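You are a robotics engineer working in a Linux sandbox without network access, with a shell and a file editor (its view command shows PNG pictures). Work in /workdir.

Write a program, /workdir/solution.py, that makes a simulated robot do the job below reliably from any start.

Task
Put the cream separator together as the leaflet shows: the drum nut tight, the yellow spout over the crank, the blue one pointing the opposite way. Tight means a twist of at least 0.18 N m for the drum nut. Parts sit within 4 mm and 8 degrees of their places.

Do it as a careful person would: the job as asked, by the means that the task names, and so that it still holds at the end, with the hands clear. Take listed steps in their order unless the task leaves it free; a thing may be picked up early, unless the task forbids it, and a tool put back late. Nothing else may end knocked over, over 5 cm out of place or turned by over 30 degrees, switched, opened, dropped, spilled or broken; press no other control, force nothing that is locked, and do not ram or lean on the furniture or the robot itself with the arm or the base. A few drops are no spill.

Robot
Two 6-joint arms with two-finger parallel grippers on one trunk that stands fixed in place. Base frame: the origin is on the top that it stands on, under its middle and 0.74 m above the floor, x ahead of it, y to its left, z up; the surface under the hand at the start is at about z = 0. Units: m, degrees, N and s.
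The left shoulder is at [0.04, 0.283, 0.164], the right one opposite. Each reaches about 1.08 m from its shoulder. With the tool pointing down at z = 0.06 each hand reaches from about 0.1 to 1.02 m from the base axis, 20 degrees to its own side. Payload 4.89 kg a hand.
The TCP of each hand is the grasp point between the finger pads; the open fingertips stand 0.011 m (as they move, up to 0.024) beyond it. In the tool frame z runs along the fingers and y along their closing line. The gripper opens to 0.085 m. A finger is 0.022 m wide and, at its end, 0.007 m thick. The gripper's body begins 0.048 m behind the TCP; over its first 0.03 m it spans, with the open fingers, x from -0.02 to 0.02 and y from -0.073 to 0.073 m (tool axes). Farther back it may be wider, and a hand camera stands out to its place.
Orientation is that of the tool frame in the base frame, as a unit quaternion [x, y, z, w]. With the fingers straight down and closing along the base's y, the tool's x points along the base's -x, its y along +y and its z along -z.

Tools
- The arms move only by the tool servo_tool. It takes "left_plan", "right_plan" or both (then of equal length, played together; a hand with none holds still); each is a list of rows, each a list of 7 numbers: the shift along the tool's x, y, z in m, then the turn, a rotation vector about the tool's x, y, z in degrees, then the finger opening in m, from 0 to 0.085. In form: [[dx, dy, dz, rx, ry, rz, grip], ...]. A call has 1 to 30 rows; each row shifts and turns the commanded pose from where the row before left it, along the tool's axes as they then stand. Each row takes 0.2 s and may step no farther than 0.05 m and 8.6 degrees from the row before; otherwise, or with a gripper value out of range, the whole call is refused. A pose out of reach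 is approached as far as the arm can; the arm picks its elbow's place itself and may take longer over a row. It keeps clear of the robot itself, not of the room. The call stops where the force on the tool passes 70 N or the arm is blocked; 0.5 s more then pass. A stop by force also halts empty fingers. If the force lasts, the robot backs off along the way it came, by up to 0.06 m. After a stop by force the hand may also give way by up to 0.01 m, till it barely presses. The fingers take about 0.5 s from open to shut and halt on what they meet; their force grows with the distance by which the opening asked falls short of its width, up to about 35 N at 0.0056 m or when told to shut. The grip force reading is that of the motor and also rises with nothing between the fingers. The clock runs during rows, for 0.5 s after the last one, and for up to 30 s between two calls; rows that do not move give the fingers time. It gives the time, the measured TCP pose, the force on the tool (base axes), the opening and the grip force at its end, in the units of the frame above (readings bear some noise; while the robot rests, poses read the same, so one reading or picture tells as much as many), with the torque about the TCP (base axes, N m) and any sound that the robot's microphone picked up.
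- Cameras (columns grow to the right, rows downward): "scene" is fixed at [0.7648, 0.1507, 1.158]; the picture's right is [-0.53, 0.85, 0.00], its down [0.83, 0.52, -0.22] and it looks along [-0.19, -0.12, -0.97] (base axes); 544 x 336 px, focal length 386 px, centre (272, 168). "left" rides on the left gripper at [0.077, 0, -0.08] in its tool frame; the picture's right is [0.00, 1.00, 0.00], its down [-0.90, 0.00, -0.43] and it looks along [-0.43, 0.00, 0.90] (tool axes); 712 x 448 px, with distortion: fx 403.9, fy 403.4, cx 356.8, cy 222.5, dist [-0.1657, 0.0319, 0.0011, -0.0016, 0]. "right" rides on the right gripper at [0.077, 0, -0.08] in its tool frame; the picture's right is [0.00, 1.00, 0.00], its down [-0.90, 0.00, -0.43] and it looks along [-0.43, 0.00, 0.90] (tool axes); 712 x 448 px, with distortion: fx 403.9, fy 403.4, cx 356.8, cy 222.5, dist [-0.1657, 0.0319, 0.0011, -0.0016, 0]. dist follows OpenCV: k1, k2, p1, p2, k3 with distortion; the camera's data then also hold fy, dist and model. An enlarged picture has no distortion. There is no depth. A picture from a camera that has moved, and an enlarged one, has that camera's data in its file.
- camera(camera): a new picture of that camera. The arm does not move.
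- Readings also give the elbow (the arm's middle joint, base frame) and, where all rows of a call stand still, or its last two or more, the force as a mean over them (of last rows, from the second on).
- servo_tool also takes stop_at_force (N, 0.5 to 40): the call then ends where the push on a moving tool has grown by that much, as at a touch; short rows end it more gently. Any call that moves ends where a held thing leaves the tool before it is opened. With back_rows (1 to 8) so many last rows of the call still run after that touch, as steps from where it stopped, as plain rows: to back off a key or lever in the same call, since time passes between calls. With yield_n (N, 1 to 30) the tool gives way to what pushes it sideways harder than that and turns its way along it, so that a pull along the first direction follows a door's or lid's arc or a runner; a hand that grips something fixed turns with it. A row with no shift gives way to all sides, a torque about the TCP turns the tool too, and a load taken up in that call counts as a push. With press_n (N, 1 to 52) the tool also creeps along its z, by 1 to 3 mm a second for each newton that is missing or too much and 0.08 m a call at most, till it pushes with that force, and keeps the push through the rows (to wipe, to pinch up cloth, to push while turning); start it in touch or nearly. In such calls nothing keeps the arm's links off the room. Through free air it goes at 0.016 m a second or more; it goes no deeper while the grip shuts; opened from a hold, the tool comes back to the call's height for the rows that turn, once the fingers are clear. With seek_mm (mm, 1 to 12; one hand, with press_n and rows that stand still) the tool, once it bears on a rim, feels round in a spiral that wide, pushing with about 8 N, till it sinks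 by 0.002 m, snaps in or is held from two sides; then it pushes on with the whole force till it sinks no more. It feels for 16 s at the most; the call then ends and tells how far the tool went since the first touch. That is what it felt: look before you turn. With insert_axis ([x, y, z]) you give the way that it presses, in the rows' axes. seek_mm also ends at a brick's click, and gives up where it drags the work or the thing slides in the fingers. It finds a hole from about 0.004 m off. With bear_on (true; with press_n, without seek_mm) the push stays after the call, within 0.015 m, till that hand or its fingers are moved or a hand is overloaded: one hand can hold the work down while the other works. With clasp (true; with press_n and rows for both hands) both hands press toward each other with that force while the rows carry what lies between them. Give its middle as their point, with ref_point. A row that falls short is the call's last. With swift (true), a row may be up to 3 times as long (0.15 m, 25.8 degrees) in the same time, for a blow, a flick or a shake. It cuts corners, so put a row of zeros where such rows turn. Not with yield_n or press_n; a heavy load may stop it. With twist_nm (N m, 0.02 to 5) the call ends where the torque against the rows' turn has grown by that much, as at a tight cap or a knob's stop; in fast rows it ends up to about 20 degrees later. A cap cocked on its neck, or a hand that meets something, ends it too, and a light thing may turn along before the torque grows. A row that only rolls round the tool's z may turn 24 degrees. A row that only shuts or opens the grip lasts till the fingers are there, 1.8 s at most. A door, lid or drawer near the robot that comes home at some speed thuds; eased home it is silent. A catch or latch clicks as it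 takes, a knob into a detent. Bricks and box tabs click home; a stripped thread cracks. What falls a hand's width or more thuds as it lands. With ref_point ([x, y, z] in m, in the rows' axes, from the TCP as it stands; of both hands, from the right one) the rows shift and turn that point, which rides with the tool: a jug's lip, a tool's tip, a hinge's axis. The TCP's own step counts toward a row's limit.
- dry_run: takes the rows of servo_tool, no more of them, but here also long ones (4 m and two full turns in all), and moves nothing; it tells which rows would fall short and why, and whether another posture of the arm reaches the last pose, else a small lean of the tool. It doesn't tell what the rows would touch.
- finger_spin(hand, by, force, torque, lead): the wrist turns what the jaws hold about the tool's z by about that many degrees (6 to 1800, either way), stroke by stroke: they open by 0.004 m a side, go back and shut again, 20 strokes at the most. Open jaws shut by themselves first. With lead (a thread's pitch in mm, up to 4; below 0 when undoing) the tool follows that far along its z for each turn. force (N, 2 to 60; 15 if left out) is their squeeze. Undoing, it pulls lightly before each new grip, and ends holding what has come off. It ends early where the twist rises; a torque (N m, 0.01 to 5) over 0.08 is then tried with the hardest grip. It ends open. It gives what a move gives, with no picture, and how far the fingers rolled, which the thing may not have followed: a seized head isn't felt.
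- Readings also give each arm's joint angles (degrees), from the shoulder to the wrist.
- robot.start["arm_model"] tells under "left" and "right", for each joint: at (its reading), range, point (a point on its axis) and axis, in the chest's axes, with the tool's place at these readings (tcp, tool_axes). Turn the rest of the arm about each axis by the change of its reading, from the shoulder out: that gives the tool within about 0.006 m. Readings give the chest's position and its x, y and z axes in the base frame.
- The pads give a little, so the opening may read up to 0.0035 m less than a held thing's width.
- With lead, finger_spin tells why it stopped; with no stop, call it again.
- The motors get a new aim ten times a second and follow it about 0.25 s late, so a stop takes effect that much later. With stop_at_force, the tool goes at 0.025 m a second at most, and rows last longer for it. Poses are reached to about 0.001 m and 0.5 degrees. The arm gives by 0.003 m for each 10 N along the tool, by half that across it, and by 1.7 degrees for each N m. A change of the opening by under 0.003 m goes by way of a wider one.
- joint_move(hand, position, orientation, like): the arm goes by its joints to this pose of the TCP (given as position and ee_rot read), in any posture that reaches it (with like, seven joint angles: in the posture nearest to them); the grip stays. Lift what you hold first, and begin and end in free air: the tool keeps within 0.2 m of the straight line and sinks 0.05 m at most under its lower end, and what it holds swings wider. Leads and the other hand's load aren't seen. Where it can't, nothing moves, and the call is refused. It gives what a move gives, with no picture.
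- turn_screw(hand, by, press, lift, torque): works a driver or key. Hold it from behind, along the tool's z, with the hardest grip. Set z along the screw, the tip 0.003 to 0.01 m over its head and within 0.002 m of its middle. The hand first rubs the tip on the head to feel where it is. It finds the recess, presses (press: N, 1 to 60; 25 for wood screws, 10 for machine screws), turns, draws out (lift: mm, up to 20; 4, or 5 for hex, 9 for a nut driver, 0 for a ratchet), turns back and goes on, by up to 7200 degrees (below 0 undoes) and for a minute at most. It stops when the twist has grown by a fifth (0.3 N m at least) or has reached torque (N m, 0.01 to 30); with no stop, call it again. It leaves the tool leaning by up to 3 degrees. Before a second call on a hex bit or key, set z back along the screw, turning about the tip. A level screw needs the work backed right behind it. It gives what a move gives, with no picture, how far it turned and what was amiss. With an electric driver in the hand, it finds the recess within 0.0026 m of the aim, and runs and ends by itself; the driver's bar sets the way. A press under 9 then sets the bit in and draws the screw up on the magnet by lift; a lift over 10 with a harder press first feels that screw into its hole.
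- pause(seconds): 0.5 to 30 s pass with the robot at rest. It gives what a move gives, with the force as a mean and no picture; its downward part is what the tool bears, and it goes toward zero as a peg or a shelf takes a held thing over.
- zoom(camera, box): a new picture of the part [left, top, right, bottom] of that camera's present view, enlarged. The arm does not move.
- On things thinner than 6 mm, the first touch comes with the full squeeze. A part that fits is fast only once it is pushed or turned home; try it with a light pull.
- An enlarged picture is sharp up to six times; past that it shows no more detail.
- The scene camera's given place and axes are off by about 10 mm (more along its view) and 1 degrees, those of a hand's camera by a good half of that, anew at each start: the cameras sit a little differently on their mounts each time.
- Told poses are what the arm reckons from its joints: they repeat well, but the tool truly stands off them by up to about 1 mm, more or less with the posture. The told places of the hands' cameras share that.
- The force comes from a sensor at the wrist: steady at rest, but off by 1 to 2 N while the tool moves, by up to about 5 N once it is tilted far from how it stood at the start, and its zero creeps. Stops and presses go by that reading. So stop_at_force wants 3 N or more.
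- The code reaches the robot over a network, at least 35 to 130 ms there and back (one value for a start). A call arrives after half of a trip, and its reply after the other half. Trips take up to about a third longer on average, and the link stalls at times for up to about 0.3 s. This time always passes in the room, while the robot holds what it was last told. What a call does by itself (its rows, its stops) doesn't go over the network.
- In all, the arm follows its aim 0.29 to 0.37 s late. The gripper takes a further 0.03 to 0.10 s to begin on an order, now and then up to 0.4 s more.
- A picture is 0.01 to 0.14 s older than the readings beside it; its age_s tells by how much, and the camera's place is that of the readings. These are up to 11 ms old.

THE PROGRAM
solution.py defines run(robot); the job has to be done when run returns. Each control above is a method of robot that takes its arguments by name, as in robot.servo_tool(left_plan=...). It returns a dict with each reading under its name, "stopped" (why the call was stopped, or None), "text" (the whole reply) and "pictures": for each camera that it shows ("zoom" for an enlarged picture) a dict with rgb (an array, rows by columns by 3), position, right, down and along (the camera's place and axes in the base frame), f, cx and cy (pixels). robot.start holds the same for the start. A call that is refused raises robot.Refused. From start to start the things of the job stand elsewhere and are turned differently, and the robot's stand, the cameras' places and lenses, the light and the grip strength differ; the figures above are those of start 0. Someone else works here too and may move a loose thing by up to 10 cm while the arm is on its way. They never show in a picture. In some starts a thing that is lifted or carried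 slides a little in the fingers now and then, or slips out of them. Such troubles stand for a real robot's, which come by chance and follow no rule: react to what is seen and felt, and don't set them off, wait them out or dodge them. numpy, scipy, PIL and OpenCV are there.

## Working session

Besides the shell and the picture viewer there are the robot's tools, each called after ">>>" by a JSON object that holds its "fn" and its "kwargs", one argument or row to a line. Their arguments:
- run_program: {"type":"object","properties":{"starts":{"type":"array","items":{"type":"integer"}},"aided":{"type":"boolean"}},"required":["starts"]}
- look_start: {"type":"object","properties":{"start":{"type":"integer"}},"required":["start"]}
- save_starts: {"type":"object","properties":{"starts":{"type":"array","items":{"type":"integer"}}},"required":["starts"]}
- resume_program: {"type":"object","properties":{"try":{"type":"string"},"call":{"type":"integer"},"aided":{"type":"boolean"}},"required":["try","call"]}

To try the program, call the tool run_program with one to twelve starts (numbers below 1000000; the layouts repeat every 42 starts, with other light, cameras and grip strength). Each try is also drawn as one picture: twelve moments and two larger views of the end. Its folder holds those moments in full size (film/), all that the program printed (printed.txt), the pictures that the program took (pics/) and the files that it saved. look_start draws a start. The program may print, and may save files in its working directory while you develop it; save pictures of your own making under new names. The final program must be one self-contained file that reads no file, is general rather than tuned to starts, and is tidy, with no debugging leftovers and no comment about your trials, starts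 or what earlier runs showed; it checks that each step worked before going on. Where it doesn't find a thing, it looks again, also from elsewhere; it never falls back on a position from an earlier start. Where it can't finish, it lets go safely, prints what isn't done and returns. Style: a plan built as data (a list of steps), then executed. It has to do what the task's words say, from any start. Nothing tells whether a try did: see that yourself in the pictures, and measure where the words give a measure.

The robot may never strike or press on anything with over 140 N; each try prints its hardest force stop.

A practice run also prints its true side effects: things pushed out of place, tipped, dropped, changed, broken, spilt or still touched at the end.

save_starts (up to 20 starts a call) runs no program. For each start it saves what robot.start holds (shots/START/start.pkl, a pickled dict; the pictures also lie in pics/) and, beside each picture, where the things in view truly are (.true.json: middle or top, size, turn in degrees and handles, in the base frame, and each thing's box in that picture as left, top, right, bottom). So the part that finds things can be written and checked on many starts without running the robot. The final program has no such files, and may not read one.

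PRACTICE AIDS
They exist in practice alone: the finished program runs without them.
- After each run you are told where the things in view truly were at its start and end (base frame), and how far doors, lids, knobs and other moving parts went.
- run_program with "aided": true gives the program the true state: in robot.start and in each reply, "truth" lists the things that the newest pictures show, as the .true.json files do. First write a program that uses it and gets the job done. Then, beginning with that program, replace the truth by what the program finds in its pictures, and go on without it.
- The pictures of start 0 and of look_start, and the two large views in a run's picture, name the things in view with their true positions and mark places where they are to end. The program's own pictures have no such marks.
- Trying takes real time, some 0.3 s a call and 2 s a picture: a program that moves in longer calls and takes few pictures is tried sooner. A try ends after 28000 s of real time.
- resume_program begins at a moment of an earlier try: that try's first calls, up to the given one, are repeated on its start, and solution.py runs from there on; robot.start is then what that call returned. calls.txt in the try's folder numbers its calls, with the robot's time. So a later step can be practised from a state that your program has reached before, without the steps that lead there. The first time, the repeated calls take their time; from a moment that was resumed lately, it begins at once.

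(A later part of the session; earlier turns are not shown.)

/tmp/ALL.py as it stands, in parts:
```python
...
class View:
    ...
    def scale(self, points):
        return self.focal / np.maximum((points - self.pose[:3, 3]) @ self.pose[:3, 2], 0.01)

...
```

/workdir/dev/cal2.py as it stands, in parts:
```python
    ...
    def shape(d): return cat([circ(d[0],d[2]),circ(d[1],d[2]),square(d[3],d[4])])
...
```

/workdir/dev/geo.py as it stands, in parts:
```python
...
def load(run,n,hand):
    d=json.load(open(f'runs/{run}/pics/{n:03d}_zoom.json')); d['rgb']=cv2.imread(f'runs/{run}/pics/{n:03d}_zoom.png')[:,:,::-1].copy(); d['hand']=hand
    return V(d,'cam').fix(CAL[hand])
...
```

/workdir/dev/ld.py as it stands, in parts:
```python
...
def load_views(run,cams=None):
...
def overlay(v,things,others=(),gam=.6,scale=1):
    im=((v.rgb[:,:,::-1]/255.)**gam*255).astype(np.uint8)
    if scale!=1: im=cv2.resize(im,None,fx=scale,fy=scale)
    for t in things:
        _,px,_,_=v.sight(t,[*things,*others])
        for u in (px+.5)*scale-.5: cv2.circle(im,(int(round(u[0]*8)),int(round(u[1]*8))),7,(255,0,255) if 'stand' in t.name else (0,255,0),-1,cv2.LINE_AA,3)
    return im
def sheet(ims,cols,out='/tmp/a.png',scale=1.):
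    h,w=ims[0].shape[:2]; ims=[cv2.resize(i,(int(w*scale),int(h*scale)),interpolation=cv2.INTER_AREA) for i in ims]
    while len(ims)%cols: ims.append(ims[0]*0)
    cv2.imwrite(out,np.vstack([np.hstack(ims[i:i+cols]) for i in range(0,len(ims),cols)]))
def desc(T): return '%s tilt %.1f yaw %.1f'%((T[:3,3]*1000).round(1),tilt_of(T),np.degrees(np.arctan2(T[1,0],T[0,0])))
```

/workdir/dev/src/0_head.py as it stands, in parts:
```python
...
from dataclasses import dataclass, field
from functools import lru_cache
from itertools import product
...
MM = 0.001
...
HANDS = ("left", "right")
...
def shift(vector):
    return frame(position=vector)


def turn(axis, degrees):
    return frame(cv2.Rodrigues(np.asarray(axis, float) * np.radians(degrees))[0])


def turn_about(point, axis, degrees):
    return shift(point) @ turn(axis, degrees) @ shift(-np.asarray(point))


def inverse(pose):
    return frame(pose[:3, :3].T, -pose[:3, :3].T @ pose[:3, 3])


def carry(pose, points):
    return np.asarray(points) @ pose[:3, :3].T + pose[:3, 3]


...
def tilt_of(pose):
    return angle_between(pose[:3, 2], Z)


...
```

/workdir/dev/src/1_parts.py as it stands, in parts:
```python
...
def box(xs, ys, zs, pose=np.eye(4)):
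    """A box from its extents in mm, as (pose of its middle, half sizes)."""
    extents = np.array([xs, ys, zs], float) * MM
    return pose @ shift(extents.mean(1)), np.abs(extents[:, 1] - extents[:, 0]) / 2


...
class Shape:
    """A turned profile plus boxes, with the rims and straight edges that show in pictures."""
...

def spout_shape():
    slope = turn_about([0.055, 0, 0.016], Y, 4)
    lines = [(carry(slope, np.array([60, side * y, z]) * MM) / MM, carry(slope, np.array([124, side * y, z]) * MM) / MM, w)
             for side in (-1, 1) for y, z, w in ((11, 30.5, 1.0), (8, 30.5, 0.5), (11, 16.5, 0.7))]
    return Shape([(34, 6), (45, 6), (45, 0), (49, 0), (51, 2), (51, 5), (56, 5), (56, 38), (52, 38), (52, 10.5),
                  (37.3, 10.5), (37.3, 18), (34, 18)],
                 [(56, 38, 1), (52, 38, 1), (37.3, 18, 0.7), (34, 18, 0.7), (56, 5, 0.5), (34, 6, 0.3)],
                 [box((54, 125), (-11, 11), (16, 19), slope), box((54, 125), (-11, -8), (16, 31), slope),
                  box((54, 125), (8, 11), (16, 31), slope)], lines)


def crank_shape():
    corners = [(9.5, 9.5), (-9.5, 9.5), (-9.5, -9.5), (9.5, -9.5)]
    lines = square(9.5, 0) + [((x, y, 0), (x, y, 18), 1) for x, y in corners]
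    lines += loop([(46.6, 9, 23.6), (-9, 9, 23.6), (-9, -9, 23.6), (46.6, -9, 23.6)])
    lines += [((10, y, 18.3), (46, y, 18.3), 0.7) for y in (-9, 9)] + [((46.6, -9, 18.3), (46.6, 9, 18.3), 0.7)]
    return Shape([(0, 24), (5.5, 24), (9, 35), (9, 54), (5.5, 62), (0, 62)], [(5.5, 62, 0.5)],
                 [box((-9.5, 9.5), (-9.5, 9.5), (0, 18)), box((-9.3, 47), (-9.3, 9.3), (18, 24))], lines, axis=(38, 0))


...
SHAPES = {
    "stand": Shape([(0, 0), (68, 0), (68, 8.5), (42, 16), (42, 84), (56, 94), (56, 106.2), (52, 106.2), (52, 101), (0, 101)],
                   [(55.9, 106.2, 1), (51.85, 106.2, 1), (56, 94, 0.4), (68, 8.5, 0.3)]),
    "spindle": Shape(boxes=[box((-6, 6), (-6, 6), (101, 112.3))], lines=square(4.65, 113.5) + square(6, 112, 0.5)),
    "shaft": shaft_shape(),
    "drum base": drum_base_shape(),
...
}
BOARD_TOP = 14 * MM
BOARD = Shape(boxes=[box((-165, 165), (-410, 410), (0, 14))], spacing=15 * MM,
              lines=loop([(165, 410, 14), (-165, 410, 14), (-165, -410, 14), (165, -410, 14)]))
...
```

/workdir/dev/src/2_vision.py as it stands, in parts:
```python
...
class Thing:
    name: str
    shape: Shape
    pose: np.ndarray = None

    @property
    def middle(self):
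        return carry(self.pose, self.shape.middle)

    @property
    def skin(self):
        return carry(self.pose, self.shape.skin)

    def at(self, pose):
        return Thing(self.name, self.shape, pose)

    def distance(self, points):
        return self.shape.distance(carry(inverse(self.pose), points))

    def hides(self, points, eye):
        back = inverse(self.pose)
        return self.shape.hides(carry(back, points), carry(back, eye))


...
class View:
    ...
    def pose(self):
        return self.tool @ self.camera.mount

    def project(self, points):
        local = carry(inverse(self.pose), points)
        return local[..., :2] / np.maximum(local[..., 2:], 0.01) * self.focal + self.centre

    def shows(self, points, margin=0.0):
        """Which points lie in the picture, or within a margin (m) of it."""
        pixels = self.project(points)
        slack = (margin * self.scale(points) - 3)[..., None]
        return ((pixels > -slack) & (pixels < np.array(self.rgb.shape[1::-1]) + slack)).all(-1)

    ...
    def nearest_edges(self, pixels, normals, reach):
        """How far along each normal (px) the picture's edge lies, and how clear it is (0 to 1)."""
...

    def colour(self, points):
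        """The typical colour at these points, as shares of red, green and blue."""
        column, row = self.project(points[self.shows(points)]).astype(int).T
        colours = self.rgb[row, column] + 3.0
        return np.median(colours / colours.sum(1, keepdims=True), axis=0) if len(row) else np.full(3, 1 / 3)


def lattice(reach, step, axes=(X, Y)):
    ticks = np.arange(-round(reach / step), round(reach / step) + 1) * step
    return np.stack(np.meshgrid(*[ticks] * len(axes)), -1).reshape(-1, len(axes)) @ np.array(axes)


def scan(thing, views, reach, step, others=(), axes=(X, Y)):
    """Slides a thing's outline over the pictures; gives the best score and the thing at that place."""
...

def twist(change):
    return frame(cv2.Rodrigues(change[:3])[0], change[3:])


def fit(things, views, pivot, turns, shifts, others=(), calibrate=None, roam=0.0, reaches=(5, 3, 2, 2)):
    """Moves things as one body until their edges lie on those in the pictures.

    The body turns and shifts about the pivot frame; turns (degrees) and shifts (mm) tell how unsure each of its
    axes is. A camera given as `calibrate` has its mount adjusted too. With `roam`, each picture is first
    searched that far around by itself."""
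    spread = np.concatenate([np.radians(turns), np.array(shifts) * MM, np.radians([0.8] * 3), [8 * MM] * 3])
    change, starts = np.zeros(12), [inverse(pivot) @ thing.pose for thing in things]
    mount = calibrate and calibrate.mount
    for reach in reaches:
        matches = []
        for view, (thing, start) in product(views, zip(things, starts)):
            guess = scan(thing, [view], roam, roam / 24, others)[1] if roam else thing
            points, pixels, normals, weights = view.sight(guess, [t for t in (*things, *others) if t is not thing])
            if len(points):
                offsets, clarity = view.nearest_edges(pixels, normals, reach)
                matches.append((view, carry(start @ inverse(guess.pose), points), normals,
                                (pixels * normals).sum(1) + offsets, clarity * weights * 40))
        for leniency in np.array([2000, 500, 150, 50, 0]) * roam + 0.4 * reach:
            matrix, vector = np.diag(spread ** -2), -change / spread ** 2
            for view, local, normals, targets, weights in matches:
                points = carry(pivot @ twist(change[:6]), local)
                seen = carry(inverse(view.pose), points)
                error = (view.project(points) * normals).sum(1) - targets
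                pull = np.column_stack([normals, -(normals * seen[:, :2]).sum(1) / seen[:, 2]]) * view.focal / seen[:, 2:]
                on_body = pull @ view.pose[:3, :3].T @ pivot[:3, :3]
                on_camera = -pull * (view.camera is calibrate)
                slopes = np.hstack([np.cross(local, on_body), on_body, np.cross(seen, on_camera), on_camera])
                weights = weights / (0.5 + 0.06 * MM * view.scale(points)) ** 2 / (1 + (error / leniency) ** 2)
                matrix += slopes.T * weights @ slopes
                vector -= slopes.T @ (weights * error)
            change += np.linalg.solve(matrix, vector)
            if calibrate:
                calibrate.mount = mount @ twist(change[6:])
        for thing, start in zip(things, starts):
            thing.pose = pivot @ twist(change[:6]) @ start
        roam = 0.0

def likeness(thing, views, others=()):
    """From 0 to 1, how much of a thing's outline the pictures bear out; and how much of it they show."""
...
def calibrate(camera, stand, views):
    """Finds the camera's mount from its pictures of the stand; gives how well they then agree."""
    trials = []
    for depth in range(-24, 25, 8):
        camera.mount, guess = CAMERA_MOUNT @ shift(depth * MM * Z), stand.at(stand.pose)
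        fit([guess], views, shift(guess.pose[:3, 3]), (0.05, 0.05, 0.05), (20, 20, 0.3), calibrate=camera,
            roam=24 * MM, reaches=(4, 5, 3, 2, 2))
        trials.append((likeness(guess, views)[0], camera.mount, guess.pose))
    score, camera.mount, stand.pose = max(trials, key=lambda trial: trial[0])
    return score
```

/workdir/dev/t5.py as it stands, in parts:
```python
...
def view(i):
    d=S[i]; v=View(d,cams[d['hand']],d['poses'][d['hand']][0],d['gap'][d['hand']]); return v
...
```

View /tmp/a.png

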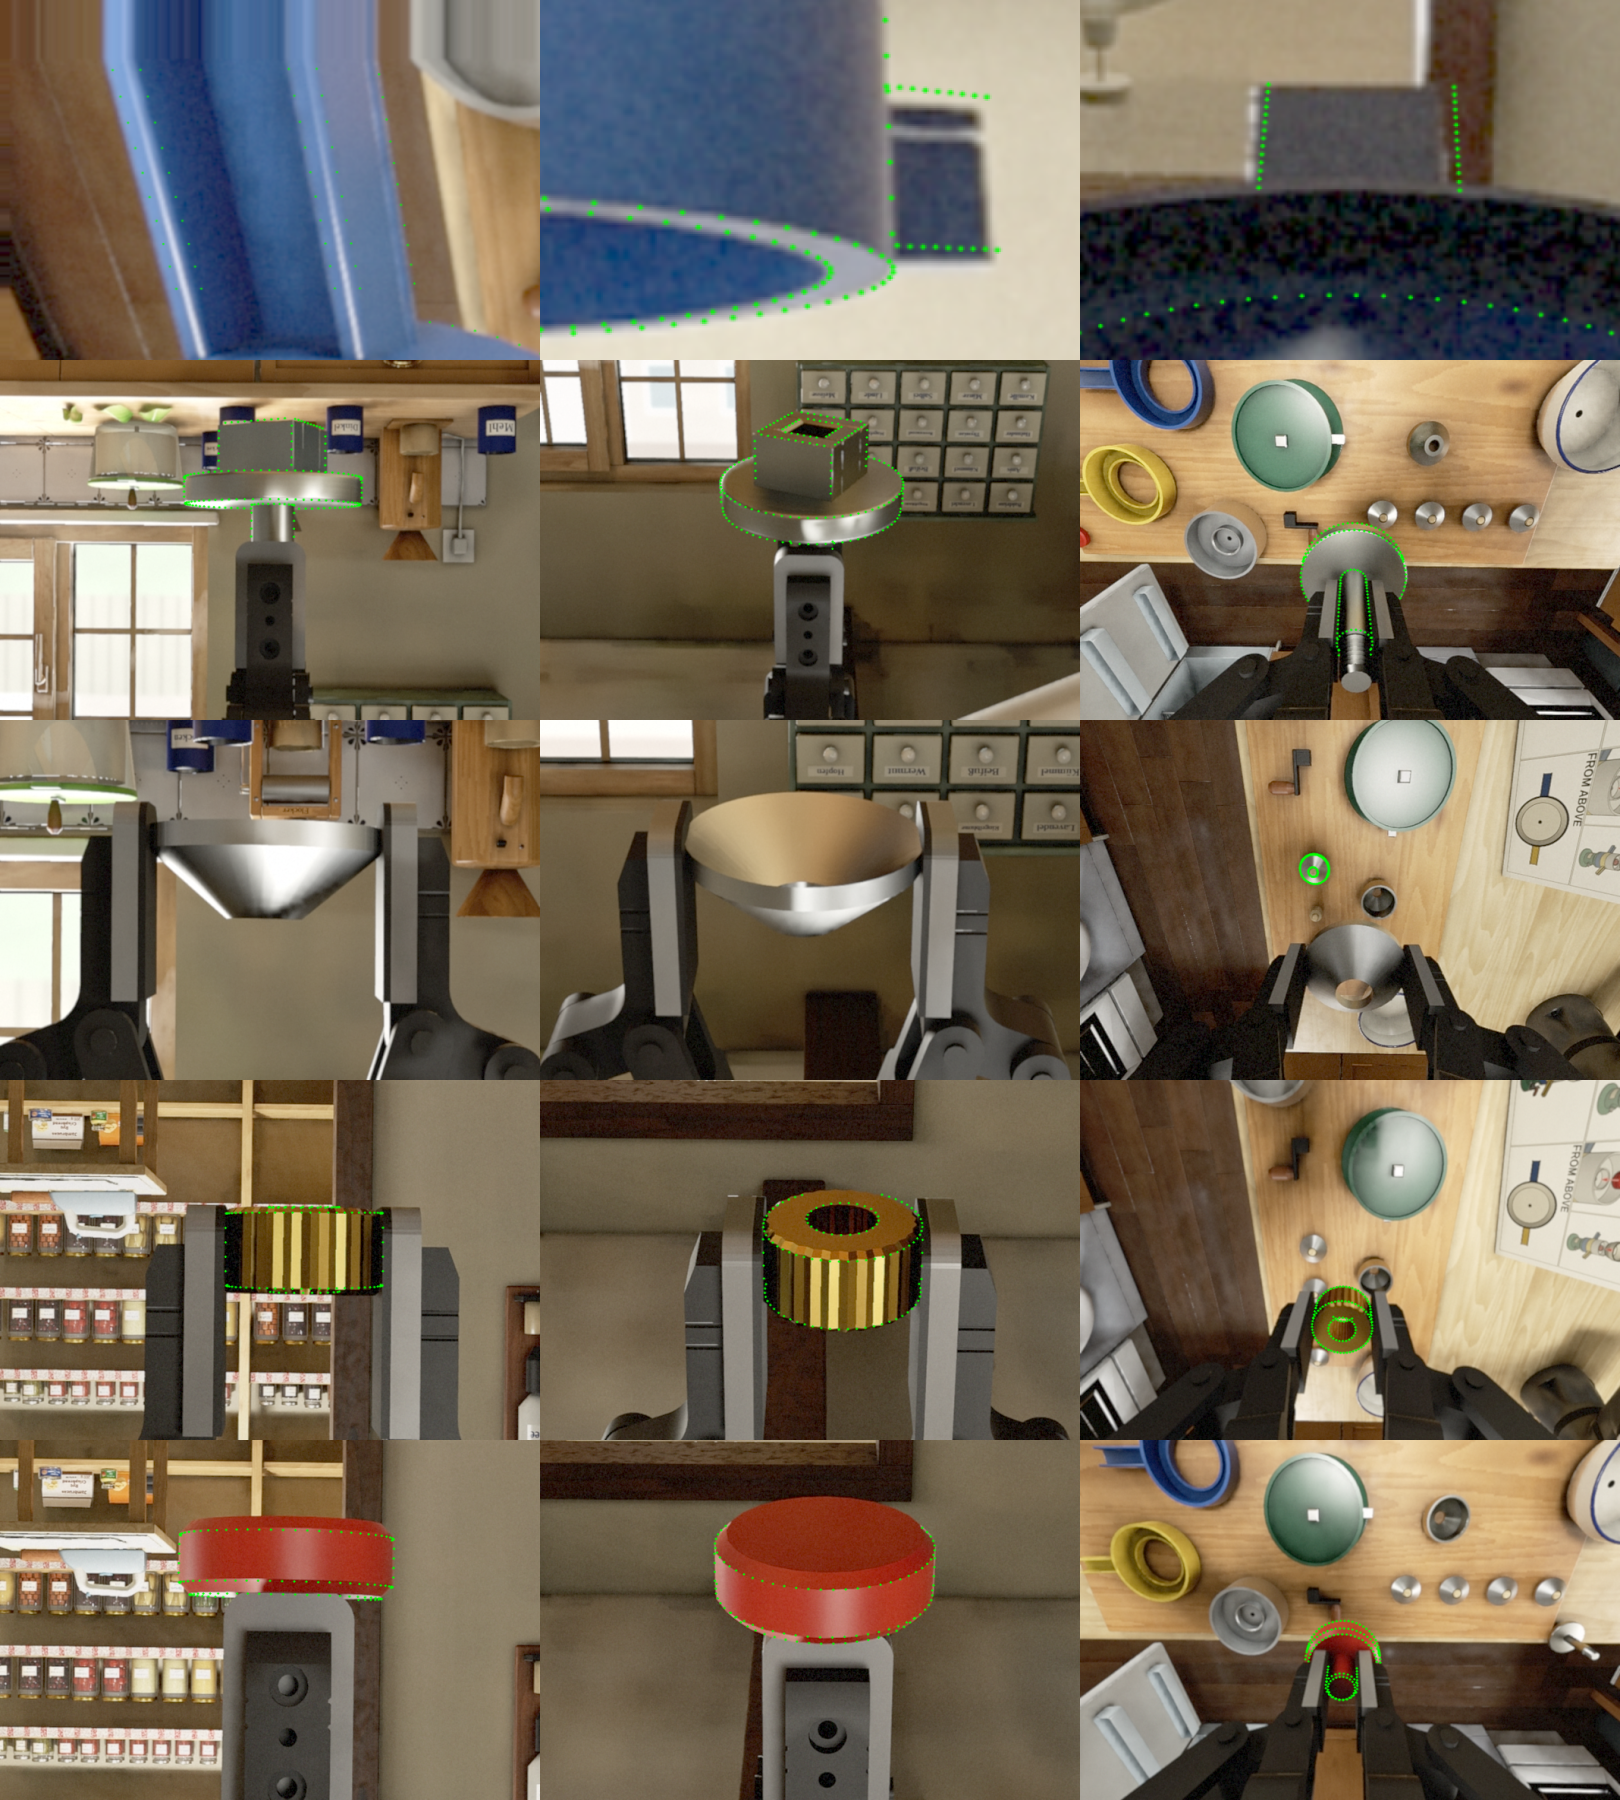

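```bash
cd /workdir && python3 - <<'E'
p='/workdir/dev/src/1_parts.py'; s=open(p).read()
i=s.index('def spout_shape'); j=s.index('def crank_shape')
s=s[:i]+'''def spout_shape():
    slope = turn_about([0.055, 0, 0.027], Y, 6)
    corner = lambda *point: carry(slope, np.array(point) * MM) / MM
    lines = [(corner(57, side * y, z), corner(125, side * y, z), weight)
             for side in (-1, 1) for y, z, weight in ((11, 33, 1.0), (8, 33, 0.5), (11, 20.6, 0.7))]
    return Shape([(34, 6), (45, 6), (45, 0), (49, 0), (51, 2), (51, 5), (56, 5), (56, 38), (52, 38), (52, 10.5),
                  (37.3, 10.5), (37.3, 18), (34, 18)],
                 [(56, 38, 1), (52, 38, 1), (37.3, 18, 0.7), (34, 18, 0.7), (56, 5, 0.5), (34, 6, 0.3)],
                 [box((54, 125), ys, (20.4, top), slope) for ys, top in (((-11, 11), 23), ((-11, -8), 33.3), ((8, 11), 33.3))],
                 lines)


'''+s[j:]
s=s.replace('''BOARD_TOP = 14 * MM
''','''PEG = Shape([(0, 0), (8, 0), (6, 24), (0, 24)])
LEAFLET = Shape(boxes=[box((-3, 0), (-210, 210), (0, 328), turn(Y, -36))], spacing=10 * MM,
                lines=[((0, -210, 0), (0, 210, 0), 1)] + [((0, y, 0), (-96, y, 132), 1) for y in (-210, 210)])
BOARD_HALF = np.array([165, 410]) * MM
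BOARD_TOP = 14 * MM
''')
open(p,'w').write(s)
E
cat > dev/src/3_bench.py <<'E'
# ---------------------------------------------------------------- the bench and what lies on it

SURE = 0.3
TILE = 0.08

# How a part may lie, as turns about its own x: the usual ways, and those after a fall.
USUAL = {"crank": (90,)}
FALLEN = {"drum base": (50, 90, 112), "disc": (141, 180), "hood": (90, 127, 180), "nut": (90,), "float": (90, 124, 180),
          "chamber": (90, 180), "bowl": (66, 90, 180), "spout": (180,), "crank": (-90,)}


def is_round(thing):
    return thing.kind not in ("spout", "crank")


def tint_fits(thing, views):
    """Whether the pictures show the part's colour, for those parts that have one."""
    red, green, blue = np.mean([view.colour(thing.skin) for view in views], axis=0)
    return {"blue spout": blue > 0.9 * red, "yellow spout": blue < 0.65 * red,
            "float": green < 0.66 * red}.get(thing.name, True)


class Bench:
    """What is known to be where: the board, the growing separator and the loose parts."""

    def __init__(self):
        self.board = Thing("board", BOARD, shift([0.55, 0, 0]))
        self.fixtures, self.tower, self.loose = [], [], []

    def things(self, but=None):
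        return [t for t in (*self.fixtures, *self.tower, *self.loose) if t is not but and t.pose is not None]

    def named(self, name):
        return next(thing for thing in self.tower if thing.name == name)

    def inset(self, points):
        """How far points lie within the board's edge."""
        return (BOARD_HALF - np.abs(carry(inverse(self.board.pose), points)[..., :2])).min(-1)

    def clearance(self, points, radii=0.0, but=None):
        least = np.minimum(points[:, 2], self.board.distance(points)) - radii
        for thing in self.things(but):
            near = np.linalg.norm(points - thing.middle, axis=1) - radii < thing.shape.radius + 0.04
            if near.any():
                least[near] = np.minimum(least[near], thing.distance(points[near]) - (radii + 0 * least)[near])
        return least.min()

    def lying(self, part, rotation, spot, level):
        """The part turned like this, with its middle over a spot and its lowest point on a level."""
        turned = part.at(rotation)
        return part.at(shift([*(spot - turned.middle)[:2], level - turned.skin[:, 2].min()]) @ rotation)

    def rests(self, part, spot, tips):
        """The ways the part could lie near a spot: flat on the board or the table, or leaning on the board's edge."""
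        inset = self.inset(spot)
        for tip, level in product(tips, [BOARD_TOP] * int(inset > -TILE / 2) + [0.0] * int(inset < TILE / 2)):
            for yaw in [0] if tip % 180 == 0 and part.kind != "crank" else range(0, 360, 20):
                yield self.lying(part, turn(Z, yaw) @ turn(X, tip), spot, level)
        if 0 not in tips or part.kind in ("drum base", "disc"):
            return
        local = carry(inverse(self.board.pose), spot) * [1, 1, 0]
        foot = 2 * part.shape.profile[part.shape.profile[:, 1] < 2.5 * MM, 0].max()
        for axis, share in product((0, 1), (0.58, 0.7, 0.85)):
            out = np.sign(local[axis] + 1e-9) * np.eye(3)[axis]
            beyond = local @ out - BOARD_HALF[axis]
            if abs(beyond) < 0.7 * TILE and inset > -0.7 * TILE:
                lean = turn(np.cross(Z, out), np.degrees(np.arcsin(BOARD_TOP / (share * foot))))
                yield part.at(self.board.pose @ shift(local - beyond * out + BOARD_TOP * Z) @ lean
                              @ shift((share - 0.5) * foot * out))

    def refine(self, part, views, others):
        """Fits a resting part to the pictures; gives its likeness."""
        flat = tilt_of(part.pose) < 3 and abs(self.inset(part.pose[:3, 3])) > 4 * MM
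        tilt, rise = (1.0, 3 if part.kind == "disc" else 1) if flat else (7.0, 3)
        fit([part], views, shift(part.middle), (tilt, tilt, 0.1 if flat and is_round(part) else 8), (3, 3, rise),
            others, reaches=(4, 4, 3, 2, 2))
        return likeness(part, views, others)[0]

    def spots(self, views, others, near, reach):
        """Squares of the bench where the pictures show detail that no known thing explains."""
        for spot in carry(self.board.pose, lattice(0.56, TILE) + [TILE / 2, 0, 0.022]):
            if self.inset(spot) > -0.18 and -0.25 < (spot - self.board.pose[:3, 3])[0] < 0.21 \
                    and (near is None or np.linalg.norm((spot - near)[:2]) < reach + TILE):
                points = spot + lattice(0.7 * TILE, 8 * MM)
                if any(view.detail(points, others) > 0.12 for view in views if view.shows(spot, TILE)):
                    yield spot

    def search(self, part, views, near=None, reach=0.0, fallen=False):
        """Looks for a part among what is not yet accounted for, and notes where it is if it is there."""
        others = self.things(but=part)
        tips = FALLEN[part.kind] if fallen else USUAL.get(part.kind, (0,))
        guesses = [scan(guess, views, TILE / 2, 2 * MM, others) for spot in self.spots(views, others, near, reach)
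                   for guess in self.rests(part, spot, tips)]
        found = []
        for _, guess in sorted(guesses, key=lambda pair: -pair[0]):
            if len(found) < 8 and not any(other.overlaps(guess) for other in others):
                seen = [view for view in views if view.shows(guess.middle, guess.shape.radius / 2)]
                if part.kind == "spout":
                    turns = [guess.at(turn_about(guess.pose[:3, 3], Z, yaw) @ guess.pose) for yaw in range(0, 360, 4)]
                    guess = max(turns, key=lambda turned: scan(turned, seen, 0, 2 * MM, others)[0])
                guess = scan(guess, seen, 4 * MM, 1 * MM, others, axes=(X, Y, Z) if tilt_of(guess.pose) > 3 else (X, Y))[1]
                found.append((seen and self.refine(guess, seen, others) * tint_fits(guess, seen) or 0.0, guess))
        score, best = max(found, key=lambda pair: pair[0], default=(0.0, None))
        if score > SURE:
            part.pose = best.pose
        return score

    def find_frame(self, views):
        """Locates the board and the leaflet."""
        guesses = [self.board.at(shift([0.55, 0, 0]) @ turn(Z, yaw)) for yaw in range(-6, 7)]
        score, self.board = max((scan(guess, views, 0.16, 4 * MM, self.tower) for guess in guesses), key=lambda pair: pair[0])
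        fit([self.board], views, self.board.pose, (0.02, 0.02, 1), (4, 4, 0.2), self.tower, reaches=(7, 5, 3, 2))
        guesses = [Thing("leaflet", LEAFLET, shift([self.board.pose[0, 3] - 0.25, y, 0]) @ turn(Z, yaw))
                   for y in (-0.14, 0, 0.14) for yaw in range(-20, 21, 2)]
        leaflet = max((scan(guess, views, 0.07, 3 * MM, self.tower) for guess in guesses), key=lambda pair: pair[0])
        self.fixtures = [leaflet[1]]
        return score, leaflet[0]


E
git mv 2>/dev/null; mv dev/src/3_arm.py dev/src/4_arm.py
python3 - <<'E'
p='/workdir/dev/src/2_vision.py'; s=open(p).read()
s=s.replace('''    pose: np.ndarray = None

    @property
    def middle''','''    pose: np.ndarray = None

    @property
    def kind(self):
        return next((kind for kind, shape in SHAPES.items() if shape is self.shape), None)

    @property
    def middle''')
s=s.replace('''    def hides(self, points, eye):
        back =''','''    def overlaps(self, other):
        if np.linalg.norm(self.middle - other.middle) > self.shape.radius + other.shape.radius:
            return False
        return bool((self.distance(other.skin) < 0).mean() > 0.04 or np.linalg.norm(self.middle - other.middle) < 0.02)

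    def hides(self, points, eye):
        back =''')
s=s.replace('''    def colour(self, points):''','''    def detail(self, points, others):
        """The most that the picture shows of edges in all directions, at points that no known thing covers."""
        points = points[self.shows(points)]
        for other in (self.fingers, *others):
            if len(points):
                points = points[~other.hides(points, self.pose[:3, 3]) & (other.distance(points) > 6 * MM)]
        column, row = (self.project(points) / 2).astype(int).T
        return self.corners[row, column].max(initial=0)

    @cached_property
    def corners(self):
        edges, width = self.fields[1][..., :2], 0.003 * self.focal / max(self.pose[2, 3], 0.1)
        return (cv2.GaussianBlur(np.linalg.norm(edges, axis=2), (0, 0), width)
                - np.linalg.norm(cv2.GaussianBlur(edges, (0, 0), width), axis=2))

    def colour(self, points):''')
open(p,'w').write(s)
p='/workdir/dev/src/0_head.py'; s=open(p).read().replace('import lru_cache','import cached_property, lru_cache'); open(p,'w').write(s)
E
cat > dev/t8.py <<'E'
exec(open('/workdir/dev/ld.py').read())
C=pickle.load(open('/tmp/cal.pkl','rb'))
names={'drum base':'drum base','cone disc':'disc','drum hood':'hood','skim milk spout':'blue spout','cream spout':'yellow spout','float chamber':'chamber','milk float':'float','separator milk bowl':'bowl','separator crank':'crank','drum nut':'nut'}
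for st in map(int,sys.argv[1:]):
    V,cams,T,L=load_views(f'007_start{st}'); V=V[:8]
    for h in HANDS: cams[h].mount=C[st][0][h]
    b=Bench(); b.tower=[Thing('stand',SHAPES['stand'],C[st][1])]; t0=time.time()
    sc=b.find_frame(V); lf=T['cream separator leaflet']
    print('==',st,np.round(sc,2),desc(b.board.pose),'leaflet',desc(b.fixtures[0].pose@shift([-.0965,0,0])),lf['centre'],lf['yaw'],round(time.time()-t0,1))
    tr=[(names[t['name']],np.array(t['centre']),t) for t in T.values() if t['name'] in names]; o=''
    for n in ('bowl','blue spout','yellow spout','chamber','hood','drum base','disc','disc','disc','disc','float','crank','nut'):
        t0=time.time(); p=Thing(n,SHAPES[n.split()[-1] if 'spout' in n else n]); b.loose.append(p); ns=len(list(b.spots(V,b.things(),None,0))); t1=time.time()-t0
        s=b.search(p,V)
        if p.pose is None: o+=' | %s MISSING %.2f'%(n,s); continue
        c=min([r for r in tr if r[0]==n],key=lambda r:np.linalg.norm(r[1]-p.middle)); mid=(p.skin.min(0)+p.skin.max(0))/2
        o+=' | %s %.2f d%.0f t%.0f/%d n%d %.1fs'%(n,s,np.linalg.norm(c[1]-mid)*1000,tilt_of(p.pose),c[2]['tilt'],ns,time.time()-t0-t1)
        if n in('blue spout','yellow spout','float'): o+=str(np.mean([v.colour(p.skin) for v in V if v.shows(p.middle)],0))
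    print(o)
E
(python3 dev/t8.py 3 4 > /tmp/o1 2>&1 &  python3 dev/t8.py 9 13 > /tmp/o2 2>&1; wait); cat /tmp/o1 /tmp/o2
```

```text
== 3 [0.42 0.29] [576.7  50.1  -0.2] tilt 0.0 yaw -0.8 leaflet [244.3  86.9   0. ] tilt 0.0 yaw 12.0 [0.244, 0.084, 0.133] 102.0 1.1
 | bowl 0.58 d7 t15/15 n84 2.9s | blue spout 0.64 d0 t0/0 n84 15.8s[0.21 0.29 0.5 ] | yellow spout 0.75 d1 t1/0 n84 14.6s[0.51 0.38 0.11] | chamber 0.51 d1 t1/0 n84 3.3s | hood 0.53 d1 t0/0 n84 2.3s | drum base 0.56 d1 t0/0 n84 1.8s | disc 0.61 d2 t1/0 n84 1.2s | disc 0.61 d2 t0/0 n84 1.3s | disc 0.52 d2 t0/0 n84 1.4s | disc 0.57 d20 t1/0 n84 1.4s | float 0.54 d15 t2/0 n84 2.4s[0.82 0.11 0.07] | crank 0.31 d2 t87/90 n84 19.3s | nut 0.46 d1 t1/0 n84 2.3s
== 4 [0.44 0.34] [565.5  -3.4  -0.1] tilt 0.0 yaw -0.6 leaflet [252.  -54.4   0. ] tilt 0.0 yaw 2.0 [0.255, -0.044, 0.133] 89.0 1.0
 | bowl 0.82 d4 t12/12 n82 2.4s | blue spout 0.71 d1 t0/0 n82 14.8s[0.18 0.27 0.54] | yellow spout 0.62 d1 t0/0 n82 14.3s[0.47 0.39 0.14] | chamber 0.67 d1 t0/0 n82 3.3s | hood 0.70 d1 t0/0 n82 2.4s | drum base 0.52 d1 t0/0 n82 1.5s | disc 0.68 d1 t1/0 n82 1.1s | disc 0.67 d2 t1/0 n82 1.1s | disc 0.52 d3 t1/0 n82 1.2s | disc 0.48 d4 t1/0 n82 1.3s | float 0.58 d0 t1/0 n82 2.5s[0.78 0.13 0.09] | crank 0.31 d4 t88/90 n82 18.4s | nut 0.54 d0 t0/0 n82 2.2s
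== 9 [0.41 0.3 ] [569.5 -11.9   0.1] tilt 0.0 yaw -1.7 leaflet [ 238.1 -100.6    0. ] tilt 0.0 yaw -2.0 [0.241, -0.091, 0.133] 87.0 1.1
 | bowl 0.86 d4 t12/13 n81 2.6s | blue spout 0.73 d2 t0/0 n81 15.0s[0.26 0.3  0.44] | yellow spout 0.77 d2 t1/0 n81 13.3s[0.5  0.39 0.12] | chamber 0.68 d2 t0/0 n81 3.3s | hood 0.62 d2 t0/0 n81 2.7s | drum base 0.51 d3 t0/0 n81 1.7s | disc 0.75 d2 t0/0 n81 1.3s | disc 0.70 d3 t0/0 n81 1.3s | disc 0.58 d6 t1/0 n81 1.4s | disc 0.52 d5 t1/0 n81 1.4s | float 0.56 d6 t32/32 n81 2.7s[0.79 0.14 0.08] | crank 0.31 d4 t87/90 n81 18.6s | nut 0.39 d2 t43/40 n81 2.1s
== 13 [0.41 0.28] [571.4 -79.4  -0. ] tilt 0.0 yaw 1.2 leaflet [ 252.5 -138.1    0. ] tilt 0.0 yaw 6.0 [0.256, -0.131, 0.133] 96.0 1.1
 | bowl 0.73 d5 t12/12 n87 3.1s | blue spout 0.73 d1 t1/0 n87 11.4s[0.23 0.3  0.47] | yellow spout 0.66 d1 t1/0 n87 11.1s[0.51 0.39 0.1 ] | chamber 0.60 d1 t0/0 n87 3.9s | hood 0.66 d1 t0/0 n86 2.9s | drum base 0.42 d1 t0/0 n86 1.7s | disc 0.60 d2 t0/0 n86 1.3s | disc 0.47 d3 t1/0 n86 1.4s | disc 0.47 d3 t0/0 n86 1.3s | disc 0.41 d4 t0/0 n86 1.3s | float 0.42 d8 t40/39 n86 2.5s[0.69 0.19 0.12] | crank 0.36 d424 t84/90 n86 20.5s | nut 0.47 d1 t0/0 n86 2.6s
```

```bash
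cd /workdir && cat > dev/t9.py <<'E'
exec(open('/workdir/dev/ld.py').read())
C=pickle.load(open('/tmp/cal.pkl','rb')); ims=[]; maps=[]
for st in (3,4,9,13):
    V,cams,T,L=load_views(f'007_start{st}'); V=V[:14]
    for h in HANDS: cams[h].mount=C[st][0][h]
    b=Bench(); t=T['separator crank']; p=Thing('crank',SHAPES['crank'])
    p=b.lying(p,turn(Z,t['yaw'])@turn(X,90),np.array(t['centre']),BOARD_TOP)
    vs=[v for v in V if v.shows(p.middle,-.03)]
    p=scan(p,vs,.012,.001)[1]; fit([p],vs,shift(p.middle),(5,5,5),(3,3,2),reaches=(5,4,3,2,2)); print(desc(p.pose),p.pose[2,:3],np.array([likeness(p,[v])[0] for v in vs]))
    for v in (vs[0],vs[-1]):
        r=int(.045*v.scale(p.middle)); im=overlay(v,[p],scale=3,gam=.45); ims.append(cv2.resize(cv2.getRectSubPix(im,(6*r,6*r),tuple(map(float,v.project(p.middle)*3))),(440,440),interpolation=cv2.INTER_AREA))
    if st==4:
        for v in V[2],V[5],V[6],V[7]: maps.append(cv2.applyColorMap(cv2.resize((np.clip(v.corners/.6,0,1)*255).astype(np.uint8),(440,277)),cv2.COLORMAP_JET))
sheet(ims,4); cv2.imwrite('/tmp/a.png',np.vstack([cv2.imread('/tmp/a.png'),np.hstack(maps)]))
E
python3 dev/t9.py
```

```text
[651.9  29.5  23. ] tilt 88.7 yaw 89.2 [-0.01  1.    0.02] [0.52 0.42 0.39 0.43 0.25 0.49]
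[640.3 -21.7  23.7] tilt 89.2 yaw 89.2 [-0.02  1.    0.01] [0.58 0.55]
[645.7 -33.8  22.9] tilt 90.8 yaw 88.7 [ 0.03  1.   -0.01] [0.4  0.58 0.29]
[648.3 -98.8  23.2] tilt 88.8 yaw 91.6 [-0.    1.    0.02] [0.53 0.48]
```

View /tmp/a.png

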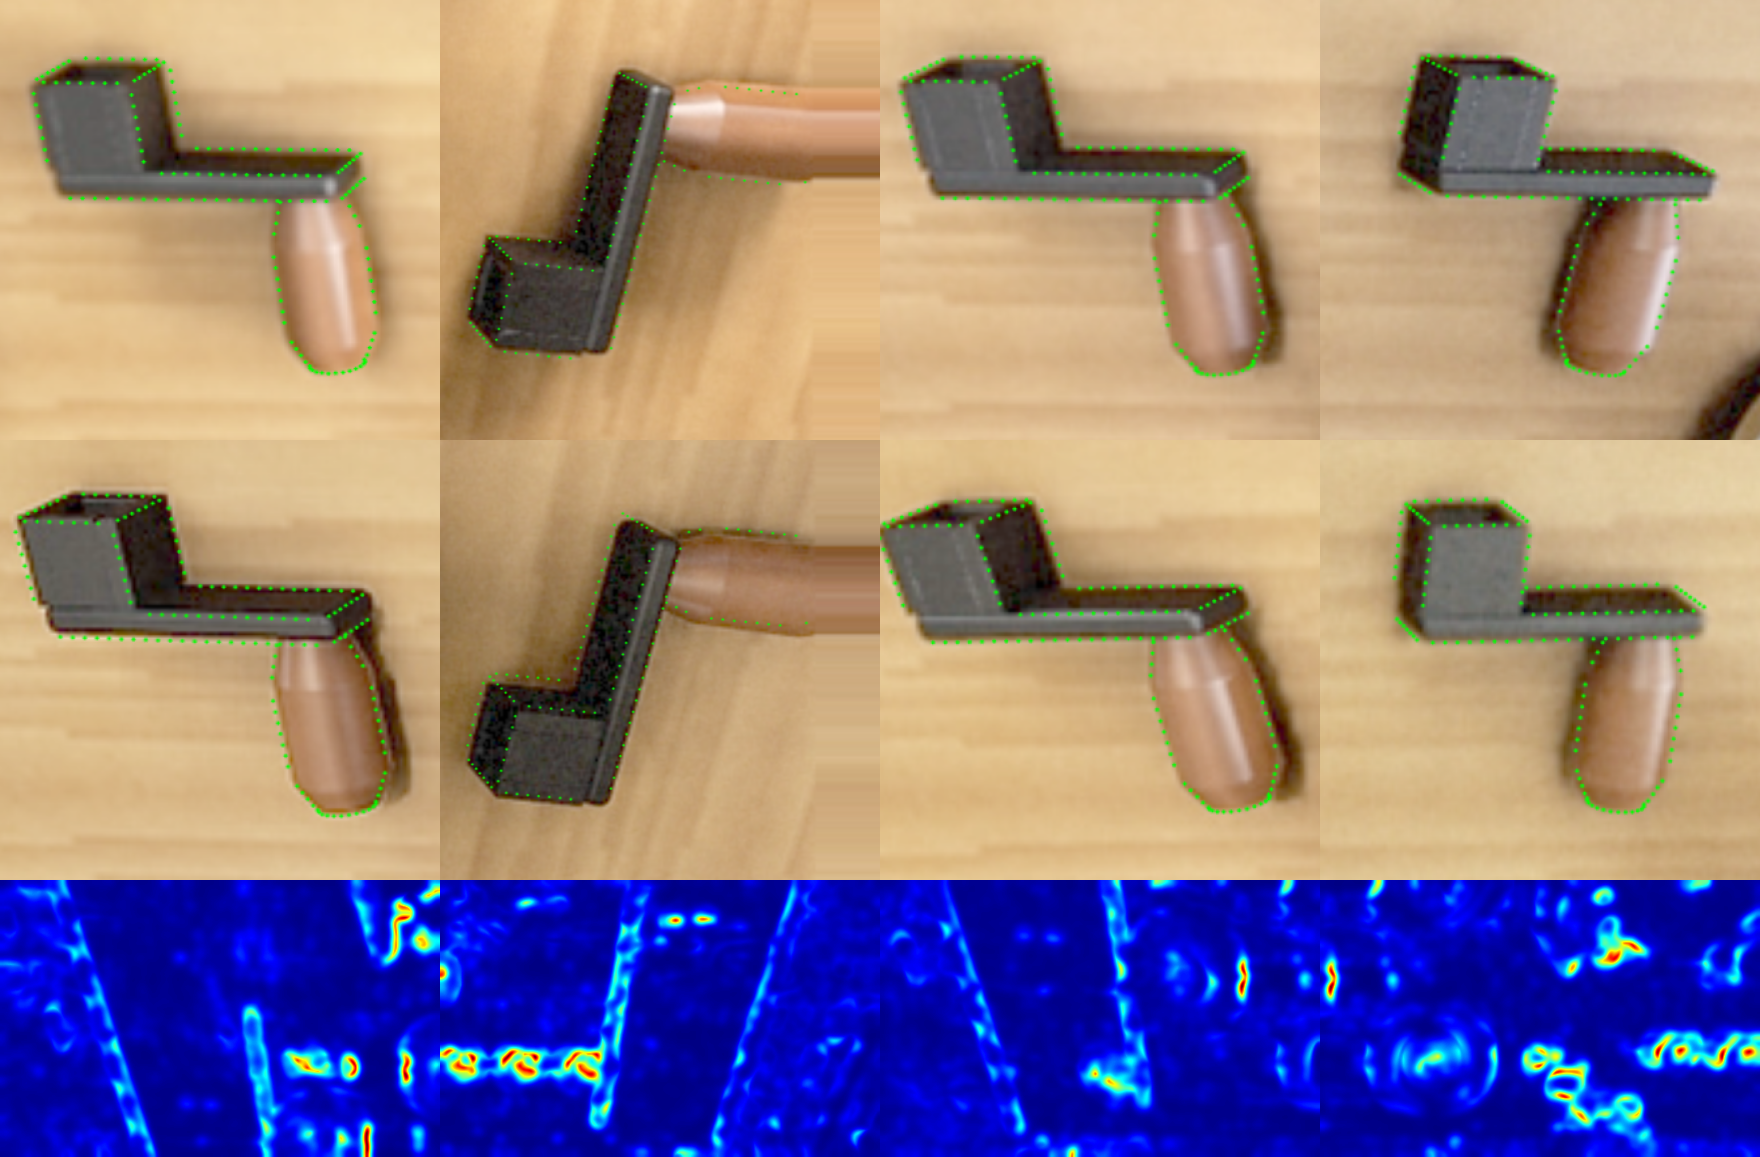

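```bash
cd /workdir && python3 - <<'E'
p='/workdir/dev/src/2_vision.py'; s=open(p).read()
i=s.index('    def detail('); j=s.index('def lattice')
s=s[:i]+'''    def colour(self, points):
        """The typical red, green and blue at these points, relative to the bright parts of the picture."""
        column, row = self.project(points[self.shows(points)]).astype(int).T
        bright = np.percentile(self.rgb[::8, ::8, 0], 80)
        return np.median(self.rgb[row, column] + 3.0, axis=0) / bright if len(row) else np.zeros(3)


'''+s[j:]
s=s.replace("roam=0.0, reaches=(5, 3, 2, 2)):","roam=0.0, reaches=(2, 1.2, 0.7, 0.4)):")
s=s.replace("searched that far around by itself.","searched that far around by itself. Edges are matched within each of the reaches (mm) in turn.")
s=s.replace('''                offsets, clarity = view.nearest_edges(pixels, normals, reach)
                matches.append((view, carry(start @ inverse(guess.pose), points), normals,
                                (pixels * normals).sum(1) + offsets, clarity * weights * 40))
        for leniency in np.array([2000, 500, 150, 50, 0]) * roam + 0.4 * reach:
''','''                span = np.clip(round(reach * MM * view.scale(points).mean()), 2, 14)
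                offsets, clarity = view.nearest_edges(pixels, normals, span)
                matches.append((view, carry(start @ inverse(guess.pose), points), normals,
                                (pixels * normals).sum(1) + offsets, clarity * weights * 40, span))
        for leniency in np.array([2000, 500, 150, 50, 0]) * roam:
''')
s=s.replace("for view, local, normals, targets, weights in matches:","for view, local, normals, targets, weights, span in matches:")
s=s.replace("                weights = weights / (0.5 + 0.06 * MM * view.scale(points)) ** 2 / (1 + (error / leniency) ** 2)\n",
"                noise = 0.5 + 0.06 * MM * view.scale(points)\n                weights = weights / noise ** 2 / (1 + (error / (leniency + 0.4 * span)) ** 2)\n")
s=s.replace("roam=24 * MM, reaches=(4, 5, 3, 2, 2))","roam=24 * MM, reaches=(1, 1.2, 0.7, 0.4, 0.4))")
s=s.replace('''def twist(change):''','''def best_of(guesses, views, reach, step, others=(), axes=(X, Y)):
    return max((scan(guess, views, reach, step, others, axes) for guess in guesses), key=lambda pair: pair[0])[1]


def twist(change):''')
s=s.replace('''    def distance(self, points):
        return self.shape''','''    def turned(self, axis, degrees, about=None):
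        return self.at(turn_about(self.middle if about is None else about, axis, degrees) @ self.pose)

    def distance(self, points):
        return self.shape''')
open(p,'w').write(s)
p='/workdir/dev/src/0_head.py'; s=open(p).read().replace('import cached_property, lru_cache','import lru_cache'); open(p,'w').write(s)

p='/workdir/dev/src/3_bench.py'; s=open(p).read()
s=s.replace('''            "float": green < 0.66 * red}.get''','''            "float": green < 0.66 * red, "crank": red < 0.55}.get''')
s=s.replace('''        for tip, level in product(tips, [BOARD_TOP] * int(inset > -TILE / 2) + [0.0] * int(inset < TILE / 2)):
''','''        levels = [BOARD_TOP] * int(inset > -TILE / 2) + [0.0] * int(inset < TILE / 2)
        if part.kind == "disc" and 0 in tips:
            levels.append(BOARD_TOP + PEG_LIFT)
        for tip, level in product(tips, levels):
''')
i=s.index('    def refine(')
s=s[:i]+'''    def could_rest(self, part):
        """Whether a part in this pose would neither hang in the air nor stick in the board."""
        gap = min(self.board.distance(part.skin).min(), part.skin[:, 2].min())
        overhangs = part.skin[:, 2].min() > BOARD_TOP / 2 and self.inset(part.middle) < -5 * MM
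        return -3.5 * MM < gap < 3.5 * MM + PEG_LIFT * (part.kind == "disc") and not overhangs

    def refine(self, part, views):
        """Fits a resting part to the pictures from a rough guess; gives its likeness."""
        others, flat = self.things(but=part), tilt_of(part.pose) < 3
        guess = part
        if part.kind == "spout":
            guess = best_of([part.turned(Z, yaw, part.pose[:3, 3]) for yaw in range(0, 360, 5)], views, 0, 2 * MM, others)
        elif not flat:
            guess = best_of([part.turned(Z, yaw) for yaw in range(-12, 13, 4)], views, 4 * MM, 1 * MM, others)
        part.pose = scan(guess, views, 3 * MM, 0.75 * MM, others, axes=(X, Y) if flat else (X, Y, Z))[1].pose
        return self.polish(part, views)

    def polish(self, part, views):
        others, flat = self.things(but=part), tilt_of(part.pose) < 3
        tilt, rise = (1, 2 if part.kind == "disc" else 1) if flat else (6, 3)
        fit([part], views, part.pose @ shift(part.shape.middle), (tilt, tilt, 0.05 if is_round(part) else 6),
            (3, 3, rise), others, reaches=(2.5, 2, 1.2, 0.7, 0.4))
        return likeness(part, views, others)[0]

    def spots(self, near=None, reach=0.0):
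        """Middles of the squares that cover the table, or the part of it near a place."""
        for local in lattice(0.56, TILE) + [TILE / 2, 0, 0.022]:
            spot = carry(self.board.pose, local)
            if -0.25 < local[0] < 0.21 and (near is None or np.abs(spot - near)[:2].max() < reach + TILE / 2):
                yield spot

    def search(self, part, views, near=None, reach=0.0, fallen=False):
        """Looks for a part among what is not yet accounted for; notes where it is and tells whether it was found."""
        last, part.pose = part.pose, None
        others, tips = self.things(), FALLEN[part.kind] if fallen else USUAL.get(part.kind, (0,))
        guesses = [scan(guess, views, TILE / 2, 2 * MM, others) for spot in self.spots(near, reach)
                   for guess in self.rests(part, spot, tips)]
        if last is not None:
            guesses.append(scan(part.at(last), views, 10 * MM, 1 * MM, others))
        found, lead = [], 0.15
        for promise, guess in sorted(guesses, key=lambda pair: -pair[0]):
            if promise < max(0.15, 0.65 * lead) or len(found) == 8:
                break
            seen = [view for view in views if view.shows(guess.middle, guess.shape.radius / 2)]
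            if seen and tint_fits(guess, seen) and not any(other.overlaps(guess) for other in others):
                score = self.refine(guess, seen) * self.could_rest(guess)
                found.append((score, guess))
                lead = max(lead, promise * (score > SURE))
        self.score, best = max(found, key=lambda pair: pair[0], default=(0.0, None))
        if self.score > SURE:
            part.pose = best.pose
        return part.pose is not None

    def find_frame(self, views):
        """Locates the board and the leaflet."""
        guesses = [self.board.at(shift([0.55, 0, 0]) @ turn(Z, yaw)) for yaw in range(-6, 7)]
        self.board = best_of(guesses, views, 0.16, 4 * MM, self.tower)
        fit([self.board], views, self.board.pose, (0.02, 0.02, 1), (4, 4, 0.2), self.tower, reaches=(5, 3.5, 2, 1))
        guesses = [Thing("leaflet", LEAFLET, shift([self.board.pose[0, 3] - 0.25, y, 0]) @ turn(Z, yaw))
                   for y in (-0.14, 0, 0.14) for yaw in range(-20, 21, 2)]
        self.leaflet = best_of(guesses, views, 0.07, 3 * MM, self.tower)
        self.fixtures = [self.leaflet]


'''
open(p,'w').write(s)
p='/workdir/dev/src/1_parts.py'; s=open(p).read()
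s=s.replace("LEAFLET =","PEG_LIFT = 5 * MM\nLEAFLET =")
open(p,'w').write(s)
p='/workdir/dev/t8.py'; s=open(p).read()
s=s.replace("np.round(sc,2),","").replace("ns=len(list(b.spots(V,b.things(),None,0)))","ns=0").replace("s=b.search(p,V)","b.search(p,V); s=b.score").replace("('blue spout','yellow spout','float')","('crank',)").replace(" n%d "," %d ")
open(p,'w').write(s)
E
(python3 dev/t8.py 3 4 > /tmp/o1 2>&1 &  python3 dev/t8.py 9 13 > /tmp/o2 2>&1; wait); cat /tmp/o1 /tmp/o2
```

```text
== 3 [576.7  50.   -0.2] tilt 0.0 yaw -0.8 leaflet [244.3  86.9   0. ] tilt 0.0 yaw 12.0 [0.244, 0.084, 0.133] 102.0 1.1
 | bowl 0.62 d7 t15/15 0 2.7s | blue spout MISSING 0.00 | yellow spout 0.75 d1 t1/0 0 7.8s | chamber 0.52 d1 t1/0 0 2.8s | hood 0.52 d1 t0/0 0 2.3s | drum base 0.56 d1 t0/0 0 1.3s | disc 0.62 d1 t1/0 0 1.6s | disc 0.62 d0 t1/0 0 1.7s | disc 0.55 d1 t0/0 0 2.0s | disc 0.54 d1 t0/0 0 1.9s | float 0.53 d1 t1/0 0 2.3s | crank 0.51 d1 t89/90 0 20.4s[0.26 0.21 0.16] | nut 0.46 d1 t1/0 0 2.1s
== 4 [565.3  -1.7  -0.1] tilt 0.0 yaw -0.7 leaflet [251.9 -54.4   0. ] tilt 0.0 yaw 2.0 [0.255, -0.044, 0.133] 89.0 1.1
 | bowl 0.82 d4 t12/12 0 2.8s | blue spout MISSING 0.10 | yellow spout 0.77 d1 t0/0 0 5.8s | chamber 0.67 d1 t0/0 0 3.0s | hood 0.70 d1 t0/0 0 2.3s | drum base 0.52 d1 t0/0 0 1.4s | disc 0.68 d1 t0/0 0 1.7s | disc 0.68 d1 t0/0 0 1.6s | disc 0.68 d1 t1/0 0 1.7s | disc 0.68 d1 t1/0 0 1.6s | float 0.58 d0 t0/0 0 2.2s | crank 0.58 d1 t89/90 0 19.3s[0.2  0.19 0.16] | nut 0.54 d0 t0/0 0 1.9s
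== 9 [569.5 -12.    0.1] tilt 0.0 yaw -1.7 leaflet [ 238.1 -100.6    0. ] tilt 0.0 yaw -2.0 [0.241, -0.091, 0.133] 87.0 1.1
 | bowl 0.86 d4 t12/13 0 2.6s | blue spout MISSING 0.08 | yellow spout 0.77 d2 t1/0 0 5.7s | chamber 0.68 d2 t0/0 0 2.7s | hood 0.62 d2 t0/0 0 2.1s | drum base 0.50 d3 t0/0 0 1.4s | disc 0.76 d1 t0/0 0 1.7s | disc 0.70 d1 t0/0 0 1.6s | disc 0.68 d2 t0/0 0 1.6s | disc 0.65 d2 t0/0 0 1.6s | float 0.56 d6 t32/32 0 2.7s | crank 0.59 d2 t90/90 0 19.8s[0.19 0.17 0.13] | nut 0.40 d2 t44/40 0 1.9s
== 13 [571.3 -79.6  -0.1] tilt 0.0 yaw 1.2 leaflet [ 252.4 -138.1    0. ] tilt 0.0 yaw 6.0 [0.256, -0.131, 0.133] 96.0 1.0
 | bowl 0.75 d5 t12/12 0 2.9s | blue spout MISSING 0.10 | yellow spout 0.66 d1 t1/0 0 5.8s | chamber 0.60 d1 t0/0 0 3.4s | hood 0.66 d1 t0/0 0 2.4s | drum base 0.41 d1 t0/0 0 1.4s | disc 0.61 d1 t0/0 0 1.8s | disc 0.60 d0 t0/0 0 1.8s | disc 0.58 d0 t0/0 0 2.1s | disc 0.57 d0 t0/0 0 1.8s | float 0.41 d8 t40/39 0 2.4s | crank 0.52 d2 t88/90 0 20.1s[0.21 0.19 0.15] | nut 0.47 d1 t0/0 0 2.3s
```

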